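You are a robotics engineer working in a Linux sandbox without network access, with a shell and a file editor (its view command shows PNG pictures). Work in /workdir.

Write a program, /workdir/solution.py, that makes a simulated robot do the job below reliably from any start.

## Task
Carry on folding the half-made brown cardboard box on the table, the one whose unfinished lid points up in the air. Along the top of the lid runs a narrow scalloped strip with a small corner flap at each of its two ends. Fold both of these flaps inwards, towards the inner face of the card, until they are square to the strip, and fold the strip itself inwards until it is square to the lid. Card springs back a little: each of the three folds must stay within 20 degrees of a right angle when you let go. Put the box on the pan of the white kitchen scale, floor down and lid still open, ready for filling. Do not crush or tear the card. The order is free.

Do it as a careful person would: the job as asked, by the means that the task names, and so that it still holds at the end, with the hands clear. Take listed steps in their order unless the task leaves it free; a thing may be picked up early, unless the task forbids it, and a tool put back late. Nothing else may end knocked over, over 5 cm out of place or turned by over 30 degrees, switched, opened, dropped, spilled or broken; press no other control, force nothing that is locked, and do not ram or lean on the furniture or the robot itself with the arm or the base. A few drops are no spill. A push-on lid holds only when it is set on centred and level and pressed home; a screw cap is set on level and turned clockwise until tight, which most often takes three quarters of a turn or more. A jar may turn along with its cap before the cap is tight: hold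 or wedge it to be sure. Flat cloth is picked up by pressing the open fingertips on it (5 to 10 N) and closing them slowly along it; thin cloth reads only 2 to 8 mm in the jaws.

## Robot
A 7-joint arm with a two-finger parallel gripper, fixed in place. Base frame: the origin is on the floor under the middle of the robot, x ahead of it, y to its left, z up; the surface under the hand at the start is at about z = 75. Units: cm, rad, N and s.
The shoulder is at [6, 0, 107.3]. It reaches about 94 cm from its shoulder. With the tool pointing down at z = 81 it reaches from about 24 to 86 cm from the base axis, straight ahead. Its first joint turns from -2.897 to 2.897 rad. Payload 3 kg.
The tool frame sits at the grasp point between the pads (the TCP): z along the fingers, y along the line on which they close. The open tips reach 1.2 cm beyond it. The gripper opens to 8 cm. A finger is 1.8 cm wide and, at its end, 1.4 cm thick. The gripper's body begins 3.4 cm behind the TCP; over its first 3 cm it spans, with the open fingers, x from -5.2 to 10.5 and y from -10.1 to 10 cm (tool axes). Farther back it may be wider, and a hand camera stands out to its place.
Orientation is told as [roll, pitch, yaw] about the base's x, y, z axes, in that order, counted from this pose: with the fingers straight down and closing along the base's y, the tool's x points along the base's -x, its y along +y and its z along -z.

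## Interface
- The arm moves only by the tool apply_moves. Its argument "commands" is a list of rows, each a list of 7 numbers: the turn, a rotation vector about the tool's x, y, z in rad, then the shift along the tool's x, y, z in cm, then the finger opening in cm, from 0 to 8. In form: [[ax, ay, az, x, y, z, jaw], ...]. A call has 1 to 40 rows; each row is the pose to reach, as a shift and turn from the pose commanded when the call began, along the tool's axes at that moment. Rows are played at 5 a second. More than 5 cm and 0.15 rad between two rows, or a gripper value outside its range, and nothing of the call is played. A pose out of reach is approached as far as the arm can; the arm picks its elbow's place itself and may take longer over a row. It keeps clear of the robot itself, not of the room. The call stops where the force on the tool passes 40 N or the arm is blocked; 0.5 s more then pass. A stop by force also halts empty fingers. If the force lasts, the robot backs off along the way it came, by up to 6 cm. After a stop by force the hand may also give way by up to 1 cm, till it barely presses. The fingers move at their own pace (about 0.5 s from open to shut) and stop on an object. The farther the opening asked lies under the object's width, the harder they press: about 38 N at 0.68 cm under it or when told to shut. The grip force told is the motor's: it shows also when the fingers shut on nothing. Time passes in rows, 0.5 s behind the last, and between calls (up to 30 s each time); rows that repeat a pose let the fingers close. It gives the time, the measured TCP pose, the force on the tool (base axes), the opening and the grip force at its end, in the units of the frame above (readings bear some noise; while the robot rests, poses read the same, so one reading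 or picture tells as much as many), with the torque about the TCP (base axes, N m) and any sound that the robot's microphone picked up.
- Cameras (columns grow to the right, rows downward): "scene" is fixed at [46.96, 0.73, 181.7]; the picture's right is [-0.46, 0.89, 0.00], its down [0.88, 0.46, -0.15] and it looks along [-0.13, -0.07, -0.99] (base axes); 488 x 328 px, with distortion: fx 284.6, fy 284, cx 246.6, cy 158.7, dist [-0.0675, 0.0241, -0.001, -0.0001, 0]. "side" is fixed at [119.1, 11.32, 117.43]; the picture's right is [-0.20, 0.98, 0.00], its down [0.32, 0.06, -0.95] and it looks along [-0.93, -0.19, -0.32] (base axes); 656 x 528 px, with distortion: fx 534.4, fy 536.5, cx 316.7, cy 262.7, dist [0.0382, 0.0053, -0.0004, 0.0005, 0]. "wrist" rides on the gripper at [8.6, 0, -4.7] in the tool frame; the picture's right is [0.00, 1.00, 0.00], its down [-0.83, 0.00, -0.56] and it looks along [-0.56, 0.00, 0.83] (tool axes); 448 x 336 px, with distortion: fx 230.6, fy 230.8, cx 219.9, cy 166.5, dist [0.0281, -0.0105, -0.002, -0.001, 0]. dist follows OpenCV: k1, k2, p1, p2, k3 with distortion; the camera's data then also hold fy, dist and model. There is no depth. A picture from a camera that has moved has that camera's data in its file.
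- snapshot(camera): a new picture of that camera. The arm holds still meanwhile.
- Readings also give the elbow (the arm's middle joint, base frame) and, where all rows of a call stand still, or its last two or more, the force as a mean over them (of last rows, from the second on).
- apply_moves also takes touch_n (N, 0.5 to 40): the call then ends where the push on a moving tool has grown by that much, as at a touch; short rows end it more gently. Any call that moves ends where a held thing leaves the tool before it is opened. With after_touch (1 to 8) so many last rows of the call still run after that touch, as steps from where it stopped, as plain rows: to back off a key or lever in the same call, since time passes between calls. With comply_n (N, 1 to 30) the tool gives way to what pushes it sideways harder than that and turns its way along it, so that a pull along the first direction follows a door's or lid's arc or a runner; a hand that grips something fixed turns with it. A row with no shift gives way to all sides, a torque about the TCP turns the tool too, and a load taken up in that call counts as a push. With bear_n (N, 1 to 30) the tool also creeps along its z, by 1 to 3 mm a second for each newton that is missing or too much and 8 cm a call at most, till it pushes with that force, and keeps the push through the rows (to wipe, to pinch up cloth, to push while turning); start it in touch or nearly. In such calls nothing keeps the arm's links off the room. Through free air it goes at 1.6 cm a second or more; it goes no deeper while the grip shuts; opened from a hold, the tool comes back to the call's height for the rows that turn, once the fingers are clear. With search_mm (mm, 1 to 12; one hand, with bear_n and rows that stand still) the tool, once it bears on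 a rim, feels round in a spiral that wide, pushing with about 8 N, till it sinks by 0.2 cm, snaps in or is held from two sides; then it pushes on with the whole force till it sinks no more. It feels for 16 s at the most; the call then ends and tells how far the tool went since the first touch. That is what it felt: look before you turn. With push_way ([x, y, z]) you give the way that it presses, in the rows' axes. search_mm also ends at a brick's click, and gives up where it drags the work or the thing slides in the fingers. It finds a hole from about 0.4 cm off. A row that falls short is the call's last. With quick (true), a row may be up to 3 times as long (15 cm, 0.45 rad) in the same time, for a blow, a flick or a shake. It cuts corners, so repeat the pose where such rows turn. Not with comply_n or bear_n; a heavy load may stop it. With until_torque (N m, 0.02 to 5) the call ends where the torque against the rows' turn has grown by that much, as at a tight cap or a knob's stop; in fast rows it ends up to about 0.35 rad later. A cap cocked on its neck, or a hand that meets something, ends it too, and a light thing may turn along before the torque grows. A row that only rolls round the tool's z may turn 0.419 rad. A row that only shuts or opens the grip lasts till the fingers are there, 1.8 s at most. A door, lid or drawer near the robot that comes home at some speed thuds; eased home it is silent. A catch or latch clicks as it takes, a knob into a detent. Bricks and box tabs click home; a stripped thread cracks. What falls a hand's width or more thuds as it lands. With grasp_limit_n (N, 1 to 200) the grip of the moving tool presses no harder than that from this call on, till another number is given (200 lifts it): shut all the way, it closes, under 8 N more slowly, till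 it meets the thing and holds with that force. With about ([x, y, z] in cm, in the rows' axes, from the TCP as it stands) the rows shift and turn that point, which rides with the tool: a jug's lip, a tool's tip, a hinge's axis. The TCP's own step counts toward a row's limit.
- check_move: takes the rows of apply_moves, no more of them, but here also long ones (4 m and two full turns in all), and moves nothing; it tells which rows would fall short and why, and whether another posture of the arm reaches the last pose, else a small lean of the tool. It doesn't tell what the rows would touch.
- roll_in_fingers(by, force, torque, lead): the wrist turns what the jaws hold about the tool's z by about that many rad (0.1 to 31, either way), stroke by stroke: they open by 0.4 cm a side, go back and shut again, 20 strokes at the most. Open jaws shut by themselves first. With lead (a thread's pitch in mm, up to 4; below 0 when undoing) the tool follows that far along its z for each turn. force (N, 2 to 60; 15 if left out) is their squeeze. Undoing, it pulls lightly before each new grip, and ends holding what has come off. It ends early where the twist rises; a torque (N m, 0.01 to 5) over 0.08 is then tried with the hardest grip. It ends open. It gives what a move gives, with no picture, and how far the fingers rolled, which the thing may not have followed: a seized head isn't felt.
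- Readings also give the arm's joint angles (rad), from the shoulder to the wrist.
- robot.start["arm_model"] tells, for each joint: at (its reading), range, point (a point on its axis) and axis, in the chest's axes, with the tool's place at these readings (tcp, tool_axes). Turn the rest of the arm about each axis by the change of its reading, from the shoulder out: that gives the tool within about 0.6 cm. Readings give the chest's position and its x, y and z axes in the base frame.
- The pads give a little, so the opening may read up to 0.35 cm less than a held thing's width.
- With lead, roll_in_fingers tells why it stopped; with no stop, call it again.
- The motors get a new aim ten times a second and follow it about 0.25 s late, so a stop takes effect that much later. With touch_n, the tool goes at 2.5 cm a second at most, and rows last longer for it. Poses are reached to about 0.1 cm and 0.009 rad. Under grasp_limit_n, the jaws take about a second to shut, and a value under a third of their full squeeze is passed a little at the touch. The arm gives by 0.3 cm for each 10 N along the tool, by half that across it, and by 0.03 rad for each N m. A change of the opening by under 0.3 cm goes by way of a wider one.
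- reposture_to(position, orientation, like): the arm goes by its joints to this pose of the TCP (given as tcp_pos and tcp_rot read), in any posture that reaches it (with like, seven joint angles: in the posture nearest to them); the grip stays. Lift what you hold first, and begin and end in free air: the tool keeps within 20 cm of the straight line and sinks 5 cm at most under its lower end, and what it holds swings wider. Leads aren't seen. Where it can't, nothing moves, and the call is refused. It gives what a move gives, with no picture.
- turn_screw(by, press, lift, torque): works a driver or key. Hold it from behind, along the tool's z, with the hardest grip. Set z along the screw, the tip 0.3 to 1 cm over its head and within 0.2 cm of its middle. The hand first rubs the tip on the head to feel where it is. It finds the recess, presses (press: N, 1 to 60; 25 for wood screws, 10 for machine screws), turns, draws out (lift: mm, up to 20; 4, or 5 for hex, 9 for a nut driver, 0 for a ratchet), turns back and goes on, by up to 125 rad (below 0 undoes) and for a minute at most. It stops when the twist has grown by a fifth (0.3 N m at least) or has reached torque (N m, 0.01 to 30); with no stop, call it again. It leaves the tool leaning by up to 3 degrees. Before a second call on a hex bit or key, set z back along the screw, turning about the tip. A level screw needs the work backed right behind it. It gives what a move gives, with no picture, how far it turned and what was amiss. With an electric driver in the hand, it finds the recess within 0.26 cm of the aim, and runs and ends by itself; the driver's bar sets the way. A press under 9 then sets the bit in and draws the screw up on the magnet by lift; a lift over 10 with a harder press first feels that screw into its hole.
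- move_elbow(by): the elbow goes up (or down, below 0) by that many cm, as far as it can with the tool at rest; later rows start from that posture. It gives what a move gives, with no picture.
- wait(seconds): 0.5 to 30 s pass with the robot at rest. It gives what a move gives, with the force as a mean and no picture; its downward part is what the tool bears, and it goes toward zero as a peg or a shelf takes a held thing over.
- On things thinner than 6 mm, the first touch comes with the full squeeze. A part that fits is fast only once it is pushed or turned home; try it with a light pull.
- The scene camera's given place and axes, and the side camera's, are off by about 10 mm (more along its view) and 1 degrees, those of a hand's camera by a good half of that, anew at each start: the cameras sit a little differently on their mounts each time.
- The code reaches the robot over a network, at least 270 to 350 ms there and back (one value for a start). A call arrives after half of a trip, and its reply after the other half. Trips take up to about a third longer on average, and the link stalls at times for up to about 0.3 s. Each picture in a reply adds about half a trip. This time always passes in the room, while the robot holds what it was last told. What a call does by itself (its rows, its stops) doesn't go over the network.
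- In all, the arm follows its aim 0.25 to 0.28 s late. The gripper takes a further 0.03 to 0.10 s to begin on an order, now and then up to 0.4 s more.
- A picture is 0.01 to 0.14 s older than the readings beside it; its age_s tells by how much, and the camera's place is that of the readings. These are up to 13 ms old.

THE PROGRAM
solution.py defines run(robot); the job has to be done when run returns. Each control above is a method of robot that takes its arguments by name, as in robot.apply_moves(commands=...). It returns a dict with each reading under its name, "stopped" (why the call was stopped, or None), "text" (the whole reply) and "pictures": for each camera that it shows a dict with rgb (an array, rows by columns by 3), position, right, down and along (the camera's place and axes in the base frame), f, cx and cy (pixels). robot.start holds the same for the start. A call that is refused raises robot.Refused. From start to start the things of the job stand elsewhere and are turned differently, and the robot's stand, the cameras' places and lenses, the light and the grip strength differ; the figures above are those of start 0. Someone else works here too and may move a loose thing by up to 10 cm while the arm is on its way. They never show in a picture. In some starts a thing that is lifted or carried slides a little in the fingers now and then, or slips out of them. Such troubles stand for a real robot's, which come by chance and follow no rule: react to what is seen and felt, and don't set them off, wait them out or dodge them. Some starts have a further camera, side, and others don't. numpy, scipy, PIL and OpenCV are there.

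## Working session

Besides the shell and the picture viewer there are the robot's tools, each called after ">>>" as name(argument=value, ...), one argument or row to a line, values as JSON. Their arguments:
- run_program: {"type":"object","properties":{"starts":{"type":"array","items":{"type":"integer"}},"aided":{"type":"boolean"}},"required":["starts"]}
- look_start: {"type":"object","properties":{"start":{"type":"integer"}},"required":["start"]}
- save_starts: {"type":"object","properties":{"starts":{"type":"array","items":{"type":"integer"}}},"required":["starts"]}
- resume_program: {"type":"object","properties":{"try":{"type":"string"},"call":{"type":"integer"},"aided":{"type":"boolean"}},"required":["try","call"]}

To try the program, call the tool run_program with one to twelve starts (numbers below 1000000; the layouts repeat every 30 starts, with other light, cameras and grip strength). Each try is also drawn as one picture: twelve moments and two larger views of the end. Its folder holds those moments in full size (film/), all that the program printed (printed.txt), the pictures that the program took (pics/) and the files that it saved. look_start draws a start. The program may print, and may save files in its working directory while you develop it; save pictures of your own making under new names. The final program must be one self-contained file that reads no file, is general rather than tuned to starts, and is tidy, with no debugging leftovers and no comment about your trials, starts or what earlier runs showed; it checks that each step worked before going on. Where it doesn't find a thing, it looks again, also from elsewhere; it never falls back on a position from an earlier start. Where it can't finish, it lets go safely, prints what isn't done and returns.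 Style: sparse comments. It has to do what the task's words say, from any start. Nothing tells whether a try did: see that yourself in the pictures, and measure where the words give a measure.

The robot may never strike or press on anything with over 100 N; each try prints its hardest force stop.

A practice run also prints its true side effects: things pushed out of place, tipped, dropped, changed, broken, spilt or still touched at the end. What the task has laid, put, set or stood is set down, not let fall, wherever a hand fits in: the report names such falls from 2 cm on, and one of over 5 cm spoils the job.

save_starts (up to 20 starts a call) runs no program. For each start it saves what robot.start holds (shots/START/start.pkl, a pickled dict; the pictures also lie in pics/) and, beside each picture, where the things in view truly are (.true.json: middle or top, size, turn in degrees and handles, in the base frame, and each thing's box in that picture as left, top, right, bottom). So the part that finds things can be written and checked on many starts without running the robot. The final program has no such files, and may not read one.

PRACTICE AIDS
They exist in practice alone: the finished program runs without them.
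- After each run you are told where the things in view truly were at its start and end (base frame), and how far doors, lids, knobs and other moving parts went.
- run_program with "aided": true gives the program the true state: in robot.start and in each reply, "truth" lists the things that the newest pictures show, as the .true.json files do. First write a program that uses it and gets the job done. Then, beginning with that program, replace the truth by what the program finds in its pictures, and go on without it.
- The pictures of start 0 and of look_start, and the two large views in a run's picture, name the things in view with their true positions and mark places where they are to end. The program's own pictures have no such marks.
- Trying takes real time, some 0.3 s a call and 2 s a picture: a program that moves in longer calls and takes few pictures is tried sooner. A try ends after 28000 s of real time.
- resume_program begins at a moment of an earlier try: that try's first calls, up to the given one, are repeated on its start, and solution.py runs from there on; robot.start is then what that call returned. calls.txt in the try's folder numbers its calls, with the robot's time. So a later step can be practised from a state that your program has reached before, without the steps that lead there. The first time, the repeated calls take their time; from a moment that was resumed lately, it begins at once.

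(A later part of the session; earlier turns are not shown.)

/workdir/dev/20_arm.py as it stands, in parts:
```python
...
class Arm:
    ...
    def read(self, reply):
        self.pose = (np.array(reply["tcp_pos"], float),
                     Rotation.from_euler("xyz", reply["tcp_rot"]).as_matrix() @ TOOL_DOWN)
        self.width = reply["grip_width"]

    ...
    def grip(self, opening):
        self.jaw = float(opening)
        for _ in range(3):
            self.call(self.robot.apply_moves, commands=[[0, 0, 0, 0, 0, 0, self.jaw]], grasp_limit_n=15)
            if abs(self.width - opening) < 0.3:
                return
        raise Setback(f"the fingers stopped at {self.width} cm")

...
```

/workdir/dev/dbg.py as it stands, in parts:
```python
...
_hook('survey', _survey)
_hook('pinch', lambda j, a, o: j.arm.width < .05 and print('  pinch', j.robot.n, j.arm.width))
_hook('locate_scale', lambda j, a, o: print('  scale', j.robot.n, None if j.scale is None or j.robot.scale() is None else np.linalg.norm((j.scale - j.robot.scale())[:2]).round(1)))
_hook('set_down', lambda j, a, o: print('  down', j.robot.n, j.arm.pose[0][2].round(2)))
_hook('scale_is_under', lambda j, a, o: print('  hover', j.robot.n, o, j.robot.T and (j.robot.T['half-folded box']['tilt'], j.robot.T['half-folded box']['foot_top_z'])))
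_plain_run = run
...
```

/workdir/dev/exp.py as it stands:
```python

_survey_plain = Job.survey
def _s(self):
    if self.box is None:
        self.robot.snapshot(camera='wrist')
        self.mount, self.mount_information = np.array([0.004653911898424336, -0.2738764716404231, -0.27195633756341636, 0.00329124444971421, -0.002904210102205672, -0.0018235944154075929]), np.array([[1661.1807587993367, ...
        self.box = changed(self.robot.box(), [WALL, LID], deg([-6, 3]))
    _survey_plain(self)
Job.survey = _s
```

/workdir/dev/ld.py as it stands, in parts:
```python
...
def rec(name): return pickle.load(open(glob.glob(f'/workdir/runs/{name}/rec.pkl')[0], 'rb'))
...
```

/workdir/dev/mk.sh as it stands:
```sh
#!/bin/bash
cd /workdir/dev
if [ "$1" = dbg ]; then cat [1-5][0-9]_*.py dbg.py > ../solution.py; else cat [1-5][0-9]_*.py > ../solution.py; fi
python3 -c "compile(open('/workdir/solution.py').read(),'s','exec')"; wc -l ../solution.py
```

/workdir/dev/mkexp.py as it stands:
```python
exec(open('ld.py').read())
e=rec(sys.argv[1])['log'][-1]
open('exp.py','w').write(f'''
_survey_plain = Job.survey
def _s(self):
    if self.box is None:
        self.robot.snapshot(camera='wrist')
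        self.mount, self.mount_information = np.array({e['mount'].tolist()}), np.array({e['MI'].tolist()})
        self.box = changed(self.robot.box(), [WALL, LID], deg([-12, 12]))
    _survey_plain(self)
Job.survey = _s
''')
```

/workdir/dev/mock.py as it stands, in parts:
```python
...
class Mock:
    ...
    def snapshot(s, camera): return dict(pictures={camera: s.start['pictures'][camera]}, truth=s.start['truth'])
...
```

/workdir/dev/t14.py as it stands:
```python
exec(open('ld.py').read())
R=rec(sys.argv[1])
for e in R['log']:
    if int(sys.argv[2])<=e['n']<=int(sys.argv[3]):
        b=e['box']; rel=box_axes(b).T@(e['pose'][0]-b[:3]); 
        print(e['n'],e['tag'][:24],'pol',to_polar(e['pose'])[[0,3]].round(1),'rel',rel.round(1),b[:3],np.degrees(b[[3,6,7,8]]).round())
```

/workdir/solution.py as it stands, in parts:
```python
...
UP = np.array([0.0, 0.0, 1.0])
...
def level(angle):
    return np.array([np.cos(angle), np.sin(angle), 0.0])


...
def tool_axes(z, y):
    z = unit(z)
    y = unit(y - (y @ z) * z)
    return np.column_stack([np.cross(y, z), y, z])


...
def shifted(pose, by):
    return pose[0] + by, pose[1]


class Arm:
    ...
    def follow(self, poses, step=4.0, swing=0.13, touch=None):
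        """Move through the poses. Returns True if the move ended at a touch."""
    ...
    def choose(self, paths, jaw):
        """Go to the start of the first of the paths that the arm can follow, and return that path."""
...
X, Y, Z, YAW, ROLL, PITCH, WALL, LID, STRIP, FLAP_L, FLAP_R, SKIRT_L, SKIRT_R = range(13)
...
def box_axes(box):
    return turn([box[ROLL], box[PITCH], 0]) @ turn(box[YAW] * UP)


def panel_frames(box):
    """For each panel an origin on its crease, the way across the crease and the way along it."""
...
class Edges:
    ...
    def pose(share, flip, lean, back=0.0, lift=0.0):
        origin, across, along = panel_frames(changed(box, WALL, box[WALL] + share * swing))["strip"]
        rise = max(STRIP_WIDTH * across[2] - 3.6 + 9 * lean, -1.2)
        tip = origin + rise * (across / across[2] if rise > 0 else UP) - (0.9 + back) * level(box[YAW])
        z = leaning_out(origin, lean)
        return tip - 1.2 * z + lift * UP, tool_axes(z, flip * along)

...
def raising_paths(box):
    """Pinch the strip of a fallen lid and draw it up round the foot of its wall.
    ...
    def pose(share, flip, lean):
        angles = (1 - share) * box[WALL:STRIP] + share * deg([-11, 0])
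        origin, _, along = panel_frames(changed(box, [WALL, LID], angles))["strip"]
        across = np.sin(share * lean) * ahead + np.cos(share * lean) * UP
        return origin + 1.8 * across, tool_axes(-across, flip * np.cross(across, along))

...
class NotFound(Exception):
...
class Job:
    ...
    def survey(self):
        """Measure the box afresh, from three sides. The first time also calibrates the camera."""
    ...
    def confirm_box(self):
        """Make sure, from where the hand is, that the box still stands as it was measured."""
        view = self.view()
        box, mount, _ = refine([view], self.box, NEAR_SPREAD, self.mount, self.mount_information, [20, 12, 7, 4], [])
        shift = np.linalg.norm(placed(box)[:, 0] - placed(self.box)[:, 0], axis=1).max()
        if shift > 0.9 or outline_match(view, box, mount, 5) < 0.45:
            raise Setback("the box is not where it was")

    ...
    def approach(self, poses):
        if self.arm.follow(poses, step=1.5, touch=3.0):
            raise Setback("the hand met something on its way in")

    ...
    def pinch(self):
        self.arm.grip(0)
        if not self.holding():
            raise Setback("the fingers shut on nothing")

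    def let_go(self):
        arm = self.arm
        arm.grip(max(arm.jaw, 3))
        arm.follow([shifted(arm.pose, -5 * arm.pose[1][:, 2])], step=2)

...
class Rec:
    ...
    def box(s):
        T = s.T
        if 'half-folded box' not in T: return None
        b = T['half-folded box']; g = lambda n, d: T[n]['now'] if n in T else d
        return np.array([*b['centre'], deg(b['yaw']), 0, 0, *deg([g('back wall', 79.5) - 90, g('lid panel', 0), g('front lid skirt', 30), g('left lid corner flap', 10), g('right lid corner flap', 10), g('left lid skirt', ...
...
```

>>> resume_program(
  try="047_start28",
  call=105,
  aided=true,
)

```text
start 28: the program ran to its end; ended at 263 s after 16 calls; force stops 0; side effects: half box front is still touched; picture: runs/054_start28/film.png
truly, at the start (base frame, cm): right lid corner flap middle [43.9, 15.9, 95.9], turned to 10.0 degrees (shut 90.0, open 0.0); left lid corner flap middle [56.7, -0.4, 95.9], turned to 10.0 degrees (shut 90.0, open 0.0); front lid skirt middle [50.0, 7.5, 96.0], turned to 30.0 degrees (shut 90.0, open 0.0); half-folded box middle [56.9, 12.9, 75.0], turned 38.0 degrees; kitchen scale pan top [36.9, 51.1, 76.8], turned -45.0 degrees; lid right locking tongue middle [43.1, 15.6, 92.2], turned to -0.0 degrees (shut 11.0, open 0.0); right lid skirt middle [43.9, 16.1, 87.5], turned to -0.0 degrees (shut 90.0, open 0.0); kitchen scale tare button middle [33.4, 39.8, 76.9], slid to -0.0 (shut 0.0, open 0.2)
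truly, at the end (base frame, cm): left lid corner flap middle [39.1, 41.6, 95.8], turned to 90.0 degrees (shut 90.0, open 0.0); front lid skirt middle [32.9, 46.9, 98.0], turned to 81.6 degrees (shut 90.0, open 0.0); half-folded box middle [36.7, 51.1, 78.6], turned 47.0 degrees; kitchen scale pan top [36.9, 51.1, 76.8], turned -45.0 degrees; front wall middle [40.8, 55.4, 82.1], turned to 89.8 degrees (shut 90.0, open 0.0); front left locking tongue middle [44.5, 48.5, 83.1], turned to 25.0 degrees (shut 25.0, open 0.0); front right locking tongue middle [33.7, 58.7, 83.2], turned to 25.0 degrees (shut 25.0, open 0.0); front left corner flap middle [44.5, 47.9, 82.1], turned to 90.0 degrees (shut 90.0, open 0.0); front right corner flap middle [33.1, 58.7, 82.2], turned to 90.0 degrees (shut 90.0, open 0.0); left wall middle [42.5, 45.6, 81.8], turned to 90.0 degrees (shut 90.0, open 0.0); right wall middle [30.9, 56.6, 81.9], turned to 90.0 degrees (shut 90.0, open 0.0); kitchen scale middle [35.6, 49.8, 75.9], turned -45.0 degrees; back left locking tongue middle [40.1, 43.0, 82.9], turned to -0.0 degrees (shut 25.0, open 0.0); back left corner flap middle [39.4, 42.8, 82.3], turned to 93.0 degrees (shut 90.0, open 0.0); back wall middle [32.0, 46.1, 81.9], turned to 77.2 degrees (shut 90.0, open 0.0); lid panel middle [31.5, 45.5, 91.5], turned to 12.8 degrees (shut 90.0, open 0.0)
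truly, parts that move: right lid corner flap turns from 90 (shut) to 0 (open) degrees: 10 at the start, 10 to 90.5 on the way, 90.4 at the end; left lid corner flap turns from 90 (shut) to 0 (open) degrees: 10 at the start, 10 to 90.3 on the way, 90 at the end; front lid skirt turns from 90 (shut) to 0 (open) degrees: 30 at the start, 27.8 to 90.8 on the way, 81.6 at the end; lid right locking tongue turns from 11 (shut) to 0 (open) degrees: -0 at the start, -0 to -0 on the way, 0 at the end; right lid skirt turns from 90 (shut) to 0 (open) degrees: -0 at the start, -0 to -0 on the way, 0 at the end; kitchen scale tare button slides from 0 (shut) to 2 (open) mm: -0 at the start, -0 to -0 on the way, -0 at the end; lid panel turns from 90 (shut) to 0 (open) degrees: 10.2 at the start, 10.2 to 22.2 on the way, 12.8 at the end; lid left locking tongue turns from 11 (shut) to 0 (open) degrees: -0 at the start, -0 to -0 on the way, 0 at the end
pinch [-13.   14.4  83.5] 0 [75.0, 75.1] [ 6.  -0.1  5.7] 233.6 0.1 40.8
lift [-13.   13.8  83.3] 0 [78.4, 78.6] [ 6.  -0.1  5.8] 236.5 0.1 40.8
0 [-13.   13.6  83. ] 0 [78.4, 78.6] [ 5.9 -0.1  5.8] 239.2 0.1 41.5
1 [-12.9  13.5  82.8] 0 [78.5, 78.6] [ 6.  -0.1  5.8] 241.9 0.1 41.1
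2 [-12.9  13.4  82.7] 0 [78.4, 78.5] [ 6.  -0.1  5.7] 244.5 0.1 41.5
3 [-12.9  13.3  82.5] 1 [78.3, 78.6] [ 6.  -0.1  5.8] 247.1 0.1 41.2
4 [-12.9  13.2  82.3] 0 [78.5, 78.7] [ 6.  -0.1  5.8] 249.6 0.1 40.6
5 [-12.9  13.1  82.2] 0 [78.5, 78.6] [ 6.  -0.1  5.7] 252.2 0.1 41.2
6 [-12.9  13.   82. ] 0 [78.5, 78.6] [ 5.9 -0.1  5.8] 254.8 0.1 41.4
7 [-12.9  12.9  81.9] 1 [78.4, 78.6] [ 6.  -0.   5.8] 257.4 0.1 40.8
8 [-12.9  12.8  81.7] 0 [78.4, 78.6] [ 6.  -0.   5.8] 260.0 0.1 40.5
9 [-12.8  12.8  81.6] 1 [78.3, 78.7] [ 6.  -0.2  5.8] 262.5 0.1 41.0
```

```bash
cd /workdir/dev; sed -i 's/, grasp_limit_n=15)/)/' 20_arm.py; grep -n "def grip" -A8 20_arm.py; python3 - <<'E'
s=open('dbg.py').read()
s=s.replace("j.arm.width < .05 and","j.arm.width < .08 and")
s=s.replace("j.robot.T['half-folded box']['foot_top_z'])))","j.robot.T['half-folded box']['foot_top_z']), j.robot.o['grip_width'], j.robot.o['finger_force']))")
open('dbg.py','w').write(s)
E
./mk.sh dbg
```

```text
106:    def grip(self, opening):
107-        self.jaw = float(opening)
108-        for _ in range(3):
109-            self.call(self.robot.apply_moves, commands=[[0, 0, 0, 0, 0, 0, self.jaw]])
110-            if abs(self.width - opening) < 0.3:
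111-                return
112-        raise Setback(f"the fingers stopped at {self.width} cm")
113-
114-    def swing(self, pose):
1177 ../solution.py
```

>>> run_program(
  starts=[18,19,26,28],
  aided=true,
)

```text
start 18: the program ran to its end; ended at 241 s after 99 calls; force stops 0; side effects: none; picture: runs/055_start18/film.png
truly, at the start (base frame, cm): right lid corner flap middle [45.7, 24.6, 95.9], turned to 10.0 degrees (shut 90.0, open 0.0); left lid corner flap middle [58.1, 8.0, 95.9], turned to 10.0 degrees (shut 90.0, open 0.0); front lid skirt middle [51.6, 16.1, 96.0], turned to 30.0 degrees (shut 90.0, open 0.0); half-folded box middle [58.7, 21.4, 75.0], turned 37.0 degrees; kitchen scale pan top [41.6, 55.8, 76.8], turned -45.0 degrees; lid left locking tongue middle [57.7, 7.3, 92.2], turned to -0.0 degrees (shut 11.0, open 0.0); left lid skirt middle [58.3, 7.9, 87.5], turned to -0.0 degrees (shut 90.0, open 0.0); lid panel middle [52.0, 16.3, 88.0], turned to -0.0 degrees (shut 90.0, open 0.0); lid right locking tongue middle [45.0, 24.4, 92.2], turned to -0.0 degrees (shut 11.0, open 0.0); right lid skirt middle [45.7, 24.8, 87.5], turned to -0.0 degrees (shut 90.0, open 0.0); back left locking tongue middle [60.7, 12.8, 79.4], turned to 0.0 degrees (shut 25.0, open 0.0); back left corner flap middle [60.1, 12.8, 78.8], turned to 93.0 degrees (shut 90.0, open 0.0)
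truly, at the end (base frame, cm): right lid corner flap middle [32.9, 58.8, 94.0], turned to 89.8 degrees (shut 90.0, open 0.0); left lid corner flap middle [44.4, 47.1, 94.0], turned to 90.8 degrees (shut 90.0, open 0.0); front lid skirt middle [38.5, 52.8, 96.2], turned to 81.9 degrees (shut 90.0, open 0.0); half-folded box middle [41.8, 56.1, 76.8], turned 45.0 degrees; kitchen scale pan top [41.6, 55.8, 76.8], turned -45.0 degrees; lid left locking tongue middle [44.3, 43.7, 94.1], turned to 0.0 degrees (shut 11.0, open 0.0); lid right locking tongue middle [29.4, 58.8, 94.1], turned to 0.0 degrees (shut 11.0, open 0.0); lid panel middle [36.7, 51.1, 89.8], turned to 14.3 degrees (shut 90.0, open 0.0); left lid skirt middle [44.1, 43.6, 89.4], turned to 0.0 degrees (shut 90.0, open 0.0); right lid skirt middle [29.3, 58.6, 89.4], turned to 0.0 degrees (shut 90.0, open 0.0); front left locking tongue middle [49.5, 53.2, 81.4], turned to 25.0 degrees (shut 25.0, open 0.0); back left locking tongue middle [44.9, 47.9, 81.2], turned to 0.0 degrees (shut 25.0, open 0.0); front right locking tongue middle [39.1, 63.9, 81.4], turned to 25.0 degrees (shut 25.0, open 0.0); back left corner flap middle [44.3, 47.8, 80.6], turned to 93.0 degrees (shut 90.0, open 0.0); back wall middle [37.0, 51.4, 80.3], turned to 78.3 degrees (shut 90.0, open 0.0); front wall middle [46.1, 60.3, 80.3], turned to 90.0 degrees (shut 90.0, open 0.0)
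truly, parts that move: right lid corner flap turns from 90 (shut) to 0 (open) degrees: 10 at the start, 10 to 90.5 on the way, 89.8 at the end; left lid corner flap turns from 90 (shut) to 0 (open) degrees: 10 at the start, 10 to 90.8 on the way, 90.8 at the end; front lid skirt turns from 90 (shut) to 0 (open) degrees: 30 at the start, 23.6 to 89.5 on the way, 81.9 at the end; lid left locking tongue turns from 11 (shut) to 0 (open) degrees: -0 at the start, -0 to -0 on the way, 0 at the end; left lid skirt turns from 90 (shut) to 0 (open) degrees: -0 at the start, -0 to -0 on the way, 0 at the end; lid panel turns from 90 (shut) to 0 (open) degrees: -0 at the start, -0 to 23.2 on the way, 14.3 at the end; lid right locking tongue turns from 11 (shut) to 0 (open) degrees: -0 at the start, -0 to -0 on the way, 0 at the end; right lid skirt turns from 90 (shut) to 0 (open) degrees: -0 at the start, -0 to -0 on the way, 0 at the end
S 6 -10 -1 30 9 10 err 0.0 1 m 0.85
S 21 -4 2 30 10 11 err 0.1 0 m 0.87
S 39 -4 3 30 10 90 err 0.1 1 m 0.82
  pinch 46 0.07
S 57 -15 10 26 90 90 err 0.1 1 m 0.82
S 71 -12 16 83 89 89 err 0.0 1 m 0.87
  scale 77 0.4
  hover 88 True (1, [78.2, 78.6]) 0.09 25.7
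  down 90 82.71
S 99 -12 14 82 90 89 err 0.1 1 m 0.92
Done: the three folds are square and the box stands on the scale.

start 19: the program ran to its end; ended at 260 s after 105 calls; force stops 0; side effects: none; picture: runs/055_start19/film.png
truly, at the start (base frame, cm): right lid corner flap middle [26.1, -30.0, 95.9], turned to 10.0 degrees (shut 90.0, open 0.0); left lid corner flap middle [29.7, -50.4, 95.9], turned to 10.0 degrees (shut 90.0, open 0.0); front lid skirt middle [27.5, -40.3, 96.0], turned to 30.0 degrees (shut 90.0, open 0.0); half-folded box middle [36.2, -38.8, 75.0], turned 10.0 degrees; kitchen scale pan top [67.4, 10.0, 76.8], turned -90.0 degrees; lid right locking tongue middle [25.3, -29.9, 92.2], turned to -0.0 degrees (shut 11.0, open 0.0); right lid skirt middle [26.2, -29.8, 87.5], turned to -0.0 degrees (shut 90.0, open 0.0); lid panel middle [27.9, -40.2, 88.0], turned to -0.0 degrees (shut 90.0, open 0.0); front right locking tongue middle [38.4, -30.9, 79.6], turned to 25.0 degrees (shut 25.0, open 0.0); front right corner flap middle [37.9, -30.6, 78.5], turned to 90.0 degrees (shut 90.0, open 0.0); right wall middle [34.8, -30.9, 78.3], turned to 90.0 degrees (shut 90.0, open 0.0); lid left locking tongue middle [29.0, -50.8, 92.2], turned to -0.0 degrees (shut 11.0, open 0.0); front wall middle [42.1, -37.8, 78.5], turned to 90.0 degrees (shut 90.0, open 0.0); back right corner flap middle [31.0, -31.9, 78.8], turned to 93.0 degrees (shut 90.0, open 0.0); left lid skirt middle [29.8, -50.6, 87.5], turned to -0.0 degrees (shut 90.0, open 0.0); front left locking tongue middle [40.9, -45.5, 79.6], turned to 25.0 degrees (shut 25.0, open 0.0)
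truly, at the end (base frame, cm): right lid corner flap middle [62.6, 18.3, 94.2], turned to 89.6 degrees (shut 90.0, open 0.0); left lid corner flap middle [62.6, 1.9, 94.2], turned to 90.1 degrees (shut 90.0, open 0.0); front lid skirt middle [62.2, 10.1, 96.4], turned to 81.3 degrees (shut 90.0, open 0.0); half-folded box middle [67.7, 10.1, 76.8], turned 0.0 degrees; kitchen scale pan top [67.4, 10.0, 76.8], turned -90.0 degrees; lid left locking tongue middle [60.2, -0.6, 94.1], turned to -0.0 degrees (shut 11.0, open 0.0); lid right locking tongue middle [60.1, 20.7, 94.1], turned to -0.0 degrees (shut 11.0, open 0.0); lid panel middle [60.2, 10.0, 89.9], turned to 10.3 degrees (shut 90.0, open 0.0); left lid skirt middle [60.2, -0.5, 89.4], turned to -0.0 degrees (shut 90.0, open 0.0); right lid skirt middle [60.2, 20.6, 89.4], turned to -0.0 degrees (shut 90.0, open 0.0); front left locking tongue middle [71.2, 2.6, 81.4], turned to 25.0 degrees (shut 25.0, open 0.0); back left locking tongue middle [64.2, 2.1, 81.2], turned to -0.0 degrees (shut 25.0, open 0.0); front right locking tongue middle [71.1, 17.5, 81.4], turned to 25.0 degrees (shut 25.0, open 0.0); front wall middle [73.7, 10.1, 80.3], turned to 90.0 degrees (shut 90.0, open 0.0); back left corner flap middle [63.7, 2.4, 80.6], turned to 93.0 degrees (shut 90.0, open 0.0); front left corner flap middle [70.8, 2.2, 80.3], turned to 89.9 degrees (shut 90.0, open 0.0)
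truly, parts that move: right lid corner flap turns from 90 (shut) to 0 (open) degrees: 10 at the start, 10 to 90.1 on the way, 89.6 at the end; left lid corner flap turns from 90 (shut) to 0 (open) degrees: 10 at the start, 10 to 91.2 on the way, 90.1 at the end; front lid skirt turns from 90 (shut) to 0 (open) degrees: 30 at the start, 28.1 to 91.1 on the way, 81.3 at the end; lid right locking tongue turns from 11 (shut) to 0 (open) degrees: -0 at the start, -0 to -0 on the way, -0 at the end; right lid skirt turns from 90 (shut) to 0 (open) degrees: -0 at the start, -0 to -0 on the way, -0 at the end; lid panel turns from 90 (shut) to 0 (open) degrees: -0 at the start, -0 to 20.6 on the way, 10.3 at the end; front right locking tongue turns from 25 (shut) to 0 (open) degrees: 25 at the start, 25 to 25 on the way, 25 at the end; front right corner flap turns from 90 (shut) to 0 (open) degrees: 90 at the start, 89.9 to 90 on the way, 89.9 at the end
S 6 -10 -1 29 9 10 err 0.0 1 m 0.82
S 21 -6 2 31 10 10 err 0.1 1 m 0.80
  pinch 32 0.05
S 43 -6 2 30 10 90 err 0.0 0 m 0.83
S 61 -6 2 30 90 90 err 0.1 1 m 0.83
S 75 -11 12 82 90 88 err 0.1 2 m 0.85
  scale 82 0.2
  pinch 91 0.06
  hover 94 True (0, [78.4, 78.5]) 0.06 38.2
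  down 96 82.66
S 105 -11 10 81 89 89 err 0.0 1 m 0.92
Done: the three folds are square and the box stands on the scale.

start 26: the program ran to its end; ended at 234 s after 101 calls; force stops 0; side effects: none; picture: runs/055_start26/film.png
truly, at the start (base frame, cm): right lid corner flap middle [61.3, 9.0, 95.9], turned to 10.0 degrees (shut 90.0, open 0.0); left lid corner flap middle [78.0, 21.3, 95.9], turned to 10.0 degrees (shut 90.0, open 0.0); front lid skirt middle [69.9, 14.8, 96.0], turned to 30.0 degrees (shut 90.0, open 0.0); half-folded box middle [64.6, 21.9, 75.0], turned 127.0 degrees; kitchen scale pan top [43.6, 57.7, 76.8], turned -45.0 degrees; kitchen scale tare button middle [40.1, 46.5, 76.9], slid to -0.0 (shut 0.0, open 0.2); front right locking tongue middle [56.6, 20.3, 79.6], turned to 25.0 degrees (shut 25.0, open 0.0); kitchen scale middle [42.3, 56.4, 75.9], turned -45.0 degrees; front right corner flap middle [56.5, 19.7, 78.5], turned to 90.0 degrees (shut 90.0, open 0.0); front wall middle [61.1, 26.7, 78.5], turned to 90.0 degrees (shut 90.0, open 0.0); lid right locking tongue middle [61.5, 8.2, 92.2], turned to -0.0 degrees (shut 11.0, open 0.0); right wall middle [58.2, 17.2, 78.3], turned to 90.0 degrees (shut 90.0, open 0.0); right lid skirt middle [61.1, 9.0, 87.5], turned to -0.0 degrees (shut 90.0, open 0.0)
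truly, at the end (base frame, cm): right lid corner flap middle [52.5, 55.2, 94.0], turned to 89.4 degrees (shut 90.0, open 0.0); left lid corner flap middle [40.9, 66.9, 94.0], turned to 90.2 degrees (shut 90.0, open 0.0); front lid skirt middle [46.8, 61.2, 96.2], turned to 81.8 degrees (shut 90.0, open 0.0); half-folded box middle [43.5, 57.9, 76.8], turned -135.0 degrees; kitchen scale pan top [43.6, 57.7, 76.8], turned -45.0 degrees; lid left locking tongue middle [40.9, 70.3, 94.1], turned to 0.0 degrees (shut 11.0, open 0.0); lid panel middle [48.6, 62.9, 89.8], turned to 14.9 degrees (shut 90.0, open 0.0); lid right locking tongue middle [55.9, 55.3, 94.1], turned to 0.0 degrees (shut 11.0, open 0.0); left lid skirt middle [41.1, 70.4, 89.4], turned to 0.0 degrees (shut 90.0, open 0.0); right lid skirt middle [56.0, 55.5, 89.4], turned to 0.0 degrees (shut 90.0, open 0.0); front left locking tongue middle [35.7, 60.7, 81.4], turned to 25.0 degrees (shut 25.0, open 0.0); front wall middle [39.2, 53.7, 80.3], turned to 90.0 degrees (shut 90.0, open 0.0); front left corner flap middle [35.8, 61.3, 80.3], turned to 90.0 degrees (shut 90.0, open 0.0); back left locking tongue middle [40.3, 66.0, 81.2], turned to -0.0 degrees (shut 25.0, open 0.0); front right locking tongue middle [46.3, 50.1, 81.4], turned to 25.0 degrees (shut 25.0, open 0.0); left wall middle [37.8, 63.6, 80.1], turned to 90.0 degrees (shut 90.0, open 0.0)
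truly, parts that move: right lid corner flap turns from 90 (shut) to 0 (open) degrees: 10 at the start, 9.9 to 90.8 on the way, 89.4 at the end; left lid corner flap turns from 90 (shut) to 0 (open) degrees: 10 at the start, 10 to 91.4 on the way, 90.2 at the end; front lid skirt turns from 90 (shut) to 0 (open) degrees: 30 at the start, 28.2 to 90.9 on the way, 81.8 at the end; kitchen scale tare button slides from 0 (shut) to 2 (open) mm: -0 at the start, -0 to -0 on the way, -0 at the end; front right locking tongue turns from 25 (shut) to 0 (open) degrees: 25 at the start, 25 to 25 on the way, 25 at the end; front right corner flap turns from 90 (shut) to 0 (open) degrees: 90 at the start, 90 to 90 on the way, 90 at the end; front wall turns from 90 (shut) to 0 (open) degrees: 90 at the start, 89.8 to 90.1 on the way, 90 at the end; lid right locking tongue turns from 11 (shut) to 0 (open) degrees: -0 at the start, -0 to -0 on the way, 0 at the end
S 6 -10 0 30 10 10 err 0.1 0 m 0.83
S 21 -5 4 29 10 10 err 0.1 1 m 0.77
S 39 -7 2 30 10 90 err 0.2 1 m 0.80
  pinch 46 0.07
S 57 -6 1 28 91 90 err 0.1 1 m 0.75
S 71 -13 17 83 90 89 err 0.1 1 m 0.83
  scale 78 0.1
  pinch 86 0.07
  hover 90 True (1, [78.2, 78.4]) 0.07 25.6
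  down 92 82.72
S 101 -12 15 82 92 88 err 0.0 2 m 0.88
Done: the three folds are square and the box stands on the scale.

start 28: the program ran to its end; ended at 248 s after 108 calls; force stops 0; side effects: none; picture: runs/055_start28/film.png
truly, at the start (base frame, cm): right lid corner flap middle [43.9, 15.9, 95.9], turned to 10.0 degrees (shut 90.0, open 0.0); left lid corner flap middle [56.7, -0.4, 95.9], turned to 10.0 degrees (shut 90.0, open 0.0); front lid skirt middle [50.0, 7.5, 96.0], turned to 30.0 degrees (shut 90.0, open 0.0); half-folded box middle [56.9, 12.9, 75.0], turned 38.0 degrees; kitchen scale pan top [36.9, 51.1, 76.8], turned -45.0 degrees; lid right locking tongue middle [43.1, 15.6, 92.2], turned to -0.0 degrees (shut 11.0, open 0.0); right lid skirt middle [43.9, 16.1, 87.5], turned to -0.0 degrees (shut 90.0, open 0.0); kitchen scale tare button middle [33.4, 39.8, 76.9], slid to -0.0 (shut 0.0, open 0.2)
truly, at the end (base frame, cm): right lid corner flap middle [28.5, 54.1, 94.0], turned to 89.9 degrees (shut 90.0, open 0.0); left lid corner flap middle [40.2, 42.5, 94.0], turned to 90.4 degrees (shut 90.0, open 0.0); front lid skirt middle [34.2, 48.1, 96.2], turned to 81.1 degrees (shut 90.0, open 0.0); half-folded box middle [37.0, 51.0, 76.8], turned 45.0 degrees; kitchen scale pan top [36.9, 51.1, 76.8], turned -45.0 degrees; lid left locking tongue middle [40.1, 39.0, 94.2], turned to 0.0 degrees (shut 11.0, open 0.0); lid right locking tongue middle [25.1, 54.0, 94.2], turned to 0.0 degrees (shut 11.0, open 0.0); lid panel middle [32.4, 46.3, 89.9], turned to 13.9 degrees (shut 90.0, open 0.0); left lid skirt middle [39.8, 38.8, 89.4], turned to 0.0 degrees (shut 90.0, open 0.0); right lid skirt middle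 [24.9, 53.7, 89.4], turned to 0.0 degrees (shut 90.0, open 0.0); front left locking tongue middle [44.8, 48.2, 81.4], turned to 25.0 degrees (shut 25.0, open 0.0); front right locking tongue middle [34.2, 58.7, 81.4], turned to 25.0 degrees (shut 25.0, open 0.0); back left locking tongue middle [40.3, 42.9, 81.2], turned to -0.0 degrees (shut 25.0, open 0.0); front wall middle [41.3, 55.2, 80.3], turned to 90.0 degrees (shut 90.0, open 0.0); back right locking tongue middle [28.9, 54.1, 81.2], turned to 0.0 degrees (shut 25.0, open 0.0); front left corner flap middle [44.8, 47.6, 80.3], turned to 90.0 degrees (shut 90.0, open 0.0)
truly, parts that move: right lid corner flap turns from 90 (shut) to 0 (open) degrees: 10 at the start, 10 to 91.1 on the way, 89.9 at the end; left lid corner flap turns from 90 (shut) to 0 (open) degrees: 10 at the start, 8.9 to 91.2 on the way, 90.4 at the end; front lid skirt turns from 90 (shut) to 0 (open) degrees: 30 at the start, 29.3 to 91.3 on the way, 81.1 at the end; lid right locking tongue turns from 11 (shut) to 0 (open) degrees: -0 at the start, -0 to -0 on the way, 0 at the end; right lid skirt turns from 90 (shut) to 0 (open) degrees: -0 at the start, -0 to -0 on the way, 0 at the end; kitchen scale tare button slides from 0 (shut) to 2 (open) mm: -0 at the start, -0 to -0 on the way, -0 at the end; lid panel turns from 90 (shut) to 0 (open) degrees: -0 at the start, -0 to 23.4 on the way, 13.9 at the end; lid left locking tongue turns from 11 (shut) to 0 (open) degrees: -0 at the start, -0 to -0 on the way, 0 at the end
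S 6 -10 0 28 10 9 err 0.0 2 m 0.87
S 21 -5 4 30 10 10 err 0.1 0 m 0.79
  pinch 28 0.06
S 39 -6 2 29 9 91 err 0.1 1 m 0.87
  pinch 46 0.06
S 57 -6 2 30 90 90 err 0.1 1 m 0.88
S 71 -12 16 84 89 90 err 0.1 1 m 0.79
  scale 77 0.2
  pinch 90 0.05
  hover 93 True (1, [78.4, 78.7]) 0.05 41.2
  down 99 82.69
S 108 -9 14 81 89 89 err 0.1 1 m 0.91
Done: the three folds are square and the box stands on the scale.
```

```bash
cd /workdir/dev; python3 - <<'E'
exec(open('ld.py').read())
for n in sorted(glob.glob('/workdir/runs/055*')):
    R=rec(os.path.basename(n))
    print(n[-8:], [(e['tag'][12:18], e['width']) for e in R['log'] if e['width']<1])
E
tail -3 ../runs/052_start28/calls.txt
python3 mkexp.py 047_start28; sed -i 's/self.box = changed(self.robot.box(), \[WALL, LID\], deg(\[-12, 12\]))/self.box = self.robot.box(); self.scale = self.robot.scale()/' exp.py
cat > exp3.py <<'E'

def _raise(self):
    arm = self.arm; r = self.robot
    path = arm.choose(raising_paths(self.box), jaw=7)
    self.confirm_box(); self.approach(path[1:2]); self.pinch()
    r.snapshot(camera='side'); b0 = r.box()
    for k in range(2, len(path), 5):
        arm.follow(path[k:k+5]); b = r.box()
        print(k, np.degrees(b[6:9]).round(), r.T['half-folded box'].get('tilt'), (box_axes(b0).T @ (b[:3]-b0[:3])).round(1), r.T['half-folded box'].get('foot_top_z'))
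    self.let_go(); print(np.degrees(r.box()[6:9]).round())
    raise NotFound('test')
Job.raise_lid = _raise
E
./mk.sh dbg; cat exp.py exp3.py >> ../solution.py
```

```text
_start18 [('right_', 0.02), ('fold_s', 0.01), ('er<f<p', 0.09)]
_start19 [('right_', 0.01), ('fold_s', 0.0), ('er<f<p', 0.06)]
_start26 [('right_', 0.0), ('fold_s', 0.0), ('er<f<p', 0.07)]
_start28 [('right_', 0.01), ('fold_s', 0.0), ('er<f<p', 0.05)]
139 309.3 s snapshot
140 313.5 s reposture_to
141 313.8 s snapshot
1177 ../solution.py
```

>>> resume_program(
  try="052_start28",
  call=139,
  aided=true,
)

```text
start 28: the program ran to its end; ended at 321 s after 9 calls; force stops 0; side effects: none; picture: runs/056_start28/film.png
truly, at the start (base frame, cm): right lid corner flap middle [43.9, 15.9, 95.9], turned to 10.0 degrees (shut 90.0, open 0.0); left lid corner flap middle [56.7, -0.4, 95.9], turned to 10.0 degrees (shut 90.0, open 0.0); front lid skirt middle [50.0, 7.5, 96.0], turned to 30.0 degrees (shut 90.0, open 0.0); half-folded box middle [56.9, 12.9, 75.0], turned 38.0 degrees; kitchen scale pan top [36.9, 51.1, 76.8], turned -45.0 degrees; lid right locking tongue middle [43.1, 15.6, 92.2], turned to -0.0 degrees (shut 11.0, open 0.0); right lid skirt middle [43.9, 16.1, 87.5], turned to -0.0 degrees (shut 90.0, open 0.0); kitchen scale tare button middle [33.4, 39.8, 76.9], slid to -0.0 (shut 0.0, open 0.2)
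truly, at the end (base frame, cm): right lid corner flap middle [28.3, 54.0, 93.9], turned to 90.2 degrees (shut 90.0, open 0.0); left lid corner flap middle [40.0, 42.6, 93.9], turned to 90.0 degrees (shut 90.0, open 0.0); front lid skirt middle [34.0, 48.2, 96.1], turned to 81.1 degrees (shut 90.0, open 0.0); half-folded box middle [36.9, 51.1, 76.8], turned 46.0 degrees; kitchen scale pan top [36.9, 51.1, 76.8], turned -45.0 degrees; lid right locking tongue middle [24.8, 54.0, 94.1], turned to 0.0 degrees (shut 11.0, open 0.0); lid panel middle [32.2, 46.3, 89.8], turned to 15.8 degrees (shut 90.0, open 0.0); lid left locking tongue middle [40.1, 39.1, 94.1], turned to 0.0 degrees (shut 11.0, open 0.0); right lid skirt middle [24.6, 53.6, 89.4], turned to 0.0 degrees (shut 90.0, open 0.0); left lid skirt middle [39.7, 38.9, 89.4], turned to 0.0 degrees (shut 90.0, open 0.0); back right corner flap middle [28.6, 53.6, 80.6], turned to 93.0 degrees (shut 90.0, open 0.0); back wall middle [32.3, 46.4, 80.3], turned to 79.2 degrees (shut 90.0, open 0.0); front right locking tongue middle [34.0, 58.8, 81.4], turned to 25.0 degrees (shut 25.0, open 0.0); right wall middle [31.2, 56.7, 80.1], turned to 90.0 degrees (shut 90.0, open 0.0); back left locking tongue middle [40.2, 43.0, 81.2], turned to -0.0 degrees (shut 25.0, open 0.0); front right corner flap middle [33.4, 58.8, 80.3], turned to 89.9 degrees (shut 90.0, open 0.0)
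truly, parts that move: right lid corner flap turns from 90 (shut) to 0 (open) degrees: 10 at the start, 10 to 90.5 on the way, 90.2 at the end; left lid corner flap turns from 90 (shut) to 0 (open) degrees: 10 at the start, 10 to 90.3 on the way, 90 at the end; front lid skirt turns from 90 (shut) to 0 (open) degrees: 30 at the start, 27.8 to 90.3 on the way, 81.1 at the end; lid right locking tongue turns from 11 (shut) to 0 (open) degrees: -0 at the start, -0 to -0 on the way, 0 at the end; right lid skirt turns from 90 (shut) to 0 (open) degrees: -0 at the start, -0 to -0 on the way, 0 at the end; kitchen scale tare button slides from 0 (shut) to 2 (open) mm: -0 at the start, -0 to -0 on the way, -0 at the end; lid panel turns from 90 (shut) to 0 (open) degrees: 10.2 at the start, 10.2 to 25.5 on the way, 15.8 at the end; lid left locking tongue turns from 11 (shut) to 0 (open) degrees: -0 at the start, -0 to -0 on the way, 0 at the end
S 7 -11 16 81 89 89 err 0.1 1 m 0.91
Done: the three folds are square and the box stands on the scale.
```

>>> resume_program(
  try="047_start28",
  call=121,
  aided=true,
)

```text
start 28: the program ran to its end; ended at 292 s after 9 calls; force stops 0; side effects: none; picture: runs/057_start28/film.png
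truly, at the start (base frame, cm): right lid corner flap middle [43.9, 15.9, 95.9], turned to 10.0 degrees (shut 90.0, open 0.0); left lid corner flap middle [56.7, -0.4, 95.9], turned to 10.0 degrees (shut 90.0, open 0.0); front lid skirt middle [50.0, 7.5, 96.0], turned to 30.0 degrees (shut 90.0, open 0.0); half-folded box middle [56.9, 12.9, 75.0], turned 38.0 degrees; kitchen scale pan top [36.9, 51.1, 76.8], turned -45.0 degrees; lid right locking tongue middle [43.1, 15.6, 92.2], turned to -0.0 degrees (shut 11.0, open 0.0); right lid skirt middle [43.9, 16.1, 87.5], turned to -0.0 degrees (shut 90.0, open 0.0); kitchen scale tare button middle [33.4, 39.8, 76.9], slid to -0.0 (shut 0.0, open 0.2)
truly, at the end (base frame, cm): right lid corner flap middle [27.2, 53.0, 94.1], turned to 90.2 degrees (shut 90.0, open 0.0); left lid corner flap middle [39.1, 41.7, 94.1], turned to 90.0 degrees (shut 90.0, open 0.0); front lid skirt middle [33.0, 47.1, 96.3], turned to 81.8 degrees (shut 90.0, open 0.0); half-folded box middle [36.7, 51.0, 76.8], turned 47.0 degrees; kitchen scale pan top [36.9, 51.1, 76.8], turned -45.0 degrees; lid right locking tongue middle [23.8, 52.8, 94.1], turned to -0.0 degrees (shut 11.0, open 0.0); lid panel middle [31.5, 45.5, 89.8], turned to 13.1 degrees (shut 90.0, open 0.0); lid left locking tongue middle [39.2, 38.2, 94.1], turned to -0.0 degrees (shut 11.0, open 0.0); right lid skirt middle [23.8, 52.8, 89.3], turned to 0.0 degrees (shut 90.0, open 0.0); left lid skirt middle [39.1, 38.3, 89.3], turned to 0.0 degrees (shut 90.0, open 0.0); back right locking tongue middle [28.4, 54.0, 81.2], turned to 0.0 degrees (shut 25.0, open 0.0); back right corner flap middle [28.2, 53.3, 80.7], turned to 93.0 degrees (shut 90.0, open 0.0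); back wall middle [32.0, 46.1, 80.3], turned to 77.1 degrees (shut 90.0, open 0.0); front right locking tongue middle [33.7, 58.7, 81.4], turned to 25.0 degrees (shut 25.0, open 0.0); right wall middle [30.8, 56.5, 80.1], turned to 90.0 degrees (shut 90.0, open 0.0); back left locking tongue middle [40.1, 43.0, 81.2], turned to -0.0 degrees (shut 25.0, open 0.0)
truly, parts that move: right lid corner flap turns from 90 (shut) to 0 (open) degrees: 10 at the start, 10 to 90.2 on the way, 90.2 at the end; left lid corner flap turns from 90 (shut) to 0 (open) degrees: 10 at the start, 10 to 90.2 on the way, 90 at the end; front lid skirt turns from 90 (shut) to 0 (open) degrees: 30 at the start, 30 to 83.5 on the way, 81.8 at the end; lid right locking tongue turns from 11 (shut) to 0 (open) degrees: -0 at the start, -0 to -0 on the way, -0 at the end; right lid skirt turns from 90 (shut) to 0 (open) degrees: -0 at the start, -0 to -0 on the way, 0 at the end; kitchen scale tare button slides from 0 (shut) to 2 (open) mm: -0 at the start, -0 to -0 on the way, -0 at the end; front wall turns from 90 (shut) to 0 (open) degrees: 89.8 at the start, 89.8 to 90.1 on the way, 90 at the end; front left locking tongue turns from 25 (shut) to 0 (open) degrees: 25 at the start, 25 to 25 on the way, 25 at the end
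S 7 -13 13 81 89 90 err 0.1 1 m 0.91
Done: the three folds are square and the box stands on the scale.
```

```bash
cd /workdir/dev; cat >> exp3.py <<'E'
_work = Job.work
def _w(self):
    self.survey(); arm = self.arm; b = self.box
    o, across, along = panel_frames(b)['strip']; ahead = level(b[YAW])
    start = (o + 7 * ahead + 0.2 * UP, tool_axes(-UP, along))
    arm.choose([[shifted(s, 6 * UP), s] for s in (start, (start[0], tool_axes(-UP, -along)))], jaw=0)
    p = (start[0], arm.pose[1]); arm.follow([p, shifted(p, -9 * ahead - 1.0 * UP)], step=1); arm.follow([shifted(arm.pose, 8 * UP)])
    print('knocked', self.robot.n)
    return _work(self)
Job.work = _w
E
./mk.sh dbg; cat exp.py exp3.py >> ../solution.py
```

```text
1177 ../solution.py
```

>>> resume_program(
  try="047_start28",
  call=121,
  aided=true,
)

```text
start 28: the program ran to its end; ended at 417 s after 58 calls; force stops 0; side effects: none; picture: runs/058_start28/film.png
truly, at the start (base frame, cm): right lid corner flap middle [43.9, 15.9, 95.9], turned to 10.0 degrees (shut 90.0, open 0.0); left lid corner flap middle [56.7, -0.4, 95.9], turned to 10.0 degrees (shut 90.0, open 0.0); front lid skirt middle [50.0, 7.5, 96.0], turned to 30.0 degrees (shut 90.0, open 0.0); half-folded box middle [56.9, 12.9, 75.0], turned 38.0 degrees; kitchen scale pan top [36.9, 51.1, 76.8], turned -45.0 degrees; lid right locking tongue middle [43.1, 15.6, 92.2], turned to -0.0 degrees (shut 11.0, open 0.0); right lid skirt middle [43.9, 16.1, 87.5], turned to -0.0 degrees (shut 90.0, open 0.0); kitchen scale tare button middle [33.4, 39.8, 76.9], slid to -0.0 (shut 0.0, open 0.2)
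truly, at the end (base frame, cm): right lid corner flap middle [28.0, 53.7, 94.1], turned to 90.2 degrees (shut 90.0, open 0.0); left lid corner flap middle [39.9, 42.5, 94.1], turned to 90.0 degrees (shut 90.0, open 0.0); front lid skirt middle [33.7, 47.9, 96.3], turned to 81.1 degrees (shut 90.0, open 0.0); half-folded box middle [36.7, 51.0, 76.8], turned 47.0 degrees; kitchen scale pan top [36.9, 51.1, 76.8], turned -45.0 degrees; lid left locking tongue middle [39.9, 39.0, 94.2], turned to -0.0 degrees (shut 11.0, open 0.0); lid right locking tongue middle [24.5, 53.6, 94.2], turned to -0.0 degrees (shut 11.0, open 0.0); lid panel middle [32.1, 46.1, 89.9], turned to 11.3 degrees (shut 90.0, open 0.0); left lid skirt middle [39.7, 38.9, 89.4], turned to -0.0 degrees (shut 90.0, open 0.0); right lid skirt middle [24.4, 53.3, 89.4], turned to -0.0 degrees (shut 90.0, open 0.0); front left locking tongue middle [44.5, 48.4, 81.4], turned to 25.0 degrees (shut 25.0, open 0.0); back left locking tongue middle [40.1, 43.0, 81.2], turned to -0.0 degrees (shut 25.0, open 0.0); front right locking tongue middle [33.7, 58.7, 81.4], turned to 25.0 degrees (shut 25.0, open 0.0); back wall middle [32.2, 46.3, 80.3], turned to 81.6 degrees (shut 90.0, open 0.0); front wall middle [40.8, 55.4, 80.3], turned to 90.0 degrees (shut 90.0, open 0.0); back left corner flap middle [39.6, 42.9, 80.5], turned to 93.0 degrees (shut 90.0, open 0.0)
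truly, parts that move: right lid corner flap turns from 90 (shut) to 0 (open) degrees: 10 at the start, 10 to 90.2 on the way, 90.2 at the end; left lid corner flap turns from 90 (shut) to 0 (open) degrees: 10 at the start, 10 to 90 on the way, 90 at the end; front lid skirt turns from 90 (shut) to 0 (open) degrees: 30 at the start, 30 to 81.8 on the way, 81.1 at the end; lid right locking tongue turns from 11 (shut) to 0 (open) degrees: -0 at the start, -0 to -0 on the way, -0 at the end; right lid skirt turns from 90 (shut) to 0 (open) degrees: -0 at the start, -0 to -0 on the way, -0 at the end; kitchen scale tare button slides from 0 (shut) to 2 (open) mm: -0 at the start, -0 to -0 on the way, -0 at the end; lid left locking tongue turns from 11 (shut) to 0 (open) degrees: -0 at the start, -0 to -0 on the way, -0 at the end; lid panel turns from 90 (shut) to 0 (open) degrees: 13.1 at the start, 2.5 to 13.1 on the way, 11.3 at the end
S 7 -13 13 81 89 89 err 0.1 1 m 0.92
knocked 12
S 26 6 -27 81 90 90 err 2.6 1 m 0.79
S 41 -22 6 81 89 89 err 0.1 1 m 0.88
S 56 -9 11 80 87 89 err 0.1 3 m 0.91
Done: the three folds are square and the box stands on the scale.
```

```bash
cd /workdir/dev; cat t17.py; python3 t14.py 058_start28 1 42
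```

```text
exec(open('ld.py').read())
def overlay(v,box,mount,k=2):
    im=cv2.resize(np.clip(v.rgb,0,255).astype(np.uint8),None,fx=k,fy=k,interpolation=cv2.INTER_CUBIC); e=Edges(v,box,mount,3); px=v.project(edge_points(placed(box))[e.index],mount)
    for p,s,o in zip(px,e.support(),e.outer): cv2.circle(im,tuple(np.int32(((p+.5)*k-.5)*16)),20,((0,0,255) if o else (0,255,255)) if s>.5 else (255,0,255),-1,shift=4)
    return im
def crop(im,v,box,mount,k=2,h=260):
    c=np.int32(v.project(box[:3]+11*UP-4*level(box[YAW]),mount)*k); im=np.pad(im,((h,h),(h,h),(0,0)))
    return im[max(c[1],0):max(c[1],0)+2*h,max(c[0],0):max(c[0],0)+2*h]
def surveys(name):
    L=[e for e in rec(name)['log'] if e['tag'].startswith('look_round<survey')]
    return [L[i:i+3] for i in range(0,len(L)-2,3)]
def refit(S):
    V=[View(e['pic'],e['width']) for e in S]; e=S[-1]
    first=e['est'] is None
    g=e['box'].copy() if first else e['est'].copy()
    if os.environ.get('EXP')=='right': g[STRIP:SKIRT_L]=np.where(np.abs(e['box']-g)>deg(4),e['box'],g)[STRIP:SKIRT_L]
    if os.environ.get('EXP')=='done':
        j=next((j for j in (FLAP_R,FLAP_L,STRIP) if e['box'][j]<deg(77)),STRIP); g[STRIP:SKIRT_L]=e['box'][STRIP:SKIRT_L]; g[j]=deg(84 if j==STRIP else 90)
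    return V,fit_box(V,g,FLAT_SPREAD if first else LOOSE_SPREAD,e['mount'],e['MI'])
if __name__=='__main__':
  ims=[]
  for a in sys.argv[1:]:
    name,n=a.split(':')
    S=[s for s in surveys(name) if s[-1]['n']==int(n)][0]
    V,(b,m,I)=refit(S); t=S[-1]['box']
    tb,tm,_=refine(V,t,LOOSE_SPREAD,S[-1]['mount'],S[-1]['MI'],[5,3,3])
    print(a,'fit',np.degrees(b[6:11]).round(),'truth',np.degrees(t[6:11]).round(),'from truth',np.degrees(tb[6:11]).round(),'ev',evidence(V,b,m).round(1),evidence(V,tb,tm).round(1),[outline_match(v,b,m).round(2) for v in V],[outline_match(v,tb,tm).round(2) for v in V])
    ims+=[crop(overlay(v,b,m),v,b,m) for v in V]
  save(ims,3)
1 _w<run<run pol [60.7  2.8] rel [ 1.3 -0.6 35.4] [36.7 51.  76.8] [ 47. -10.  13.  82.]
3 look_round<survey<f pol [60.9  2.8] rel [ 1.6 -0.8 35.4] [36.7 51.  76.8] [ 47. -10.  13.  82.]
5 look_round<survey<f pol [52.1  0.9] rel [-6.7 -4.7 35.2] [36.7 51.  76.8] [ 47. -13.  13.  82.]
7 look_round<survey<f pol [54.1 -1.3] rel [-6.8  4.3 35.3] [36.7 51.  76.8] [ 47. -13.  13.  82.]
16 look_round<survey<f pol [53.8 -1.3] rel [-7.1  4.4 35.3] [36.7 51.  76.8] [ 47. -27.   2.  82.]
18 look_round<survey<f pol [51.8  0.9] rel [-7.  -4.7 35.2] [36.7 51.  76.8] [ 47. -27.   2.  82.]
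20 look_round<survey<f pol [60.6  2.8] rel [ 1.2 -0.7 35.4] [36.7 51.  76.8] [ 47. -27.   2.  82.]
22 look_round<survey<f pol [55.4  2.8] rel [-4.1 -0.5 34.9] [36.7 51.  76.8] [ 47. -27.   2.  82.]
24 look_round<survey<f pol [46.8  0.9] rel [-12.1  -4.7  34.9] [36.7 51.  76.8] [ 47. -27.   2.  82.]
26 look_round<survey<f pol [48.7 -1.3] rel [-12.5   4.4  34.8] [36.7 51.  76.8] [ 47. -27.   2.  82.]
30 confirm_box<right_lid<wo pol [42.2 -0.3] rel [-17.9   0.1  23.5] [36.7 51.  76.8] [ 47. -27.   2.  82.]
37 look_round<survey<f pol [49.1 -1.3] rel [-12.1   4.4  35. ] [36.7 51.  76.8] [ 47. -21.   6.  81.]
39 look_round<survey<f pol [47.2  0.9] rel [-11.7  -4.6  35. ] [36.7 51.  76.8] [ 47. -21.   6.  81.]
41 look_round<survey<f pol [55.9  2.8] rel [-3.6 -0.5 35. ] [36.7 51.  76.8] [ 47. -21.   6.  81.]
```

```bash
cd /workdir/dev; python3 t17.py 058_start28:20 058_start28:26
```

```text
058_start28:20 fit [  6. -18.  76.  90.  89.] truth [-27.   2.  82.  90.  90.] from truth [-27.   2.  81.  90.  89.] ev 445.4 554.8 [np.float64(0.65), np.float64(0.64), np.float64(0.61)] [np.float64(0.95), np.float64(0.94), np.float64(0.95)]
058_start28:26 fit [-27.   9.  50.  92.  89.] truth [-27.   2.  82.  90.  90.] from truth [-27.   2.  81.  89.  90.] ev 382.0 501.4 [np.float64(0.75), np.float64(0.54), np.float64(0.51)] [np.float64(0.98), np.float64(0.94), np.float64(0.93)]
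```

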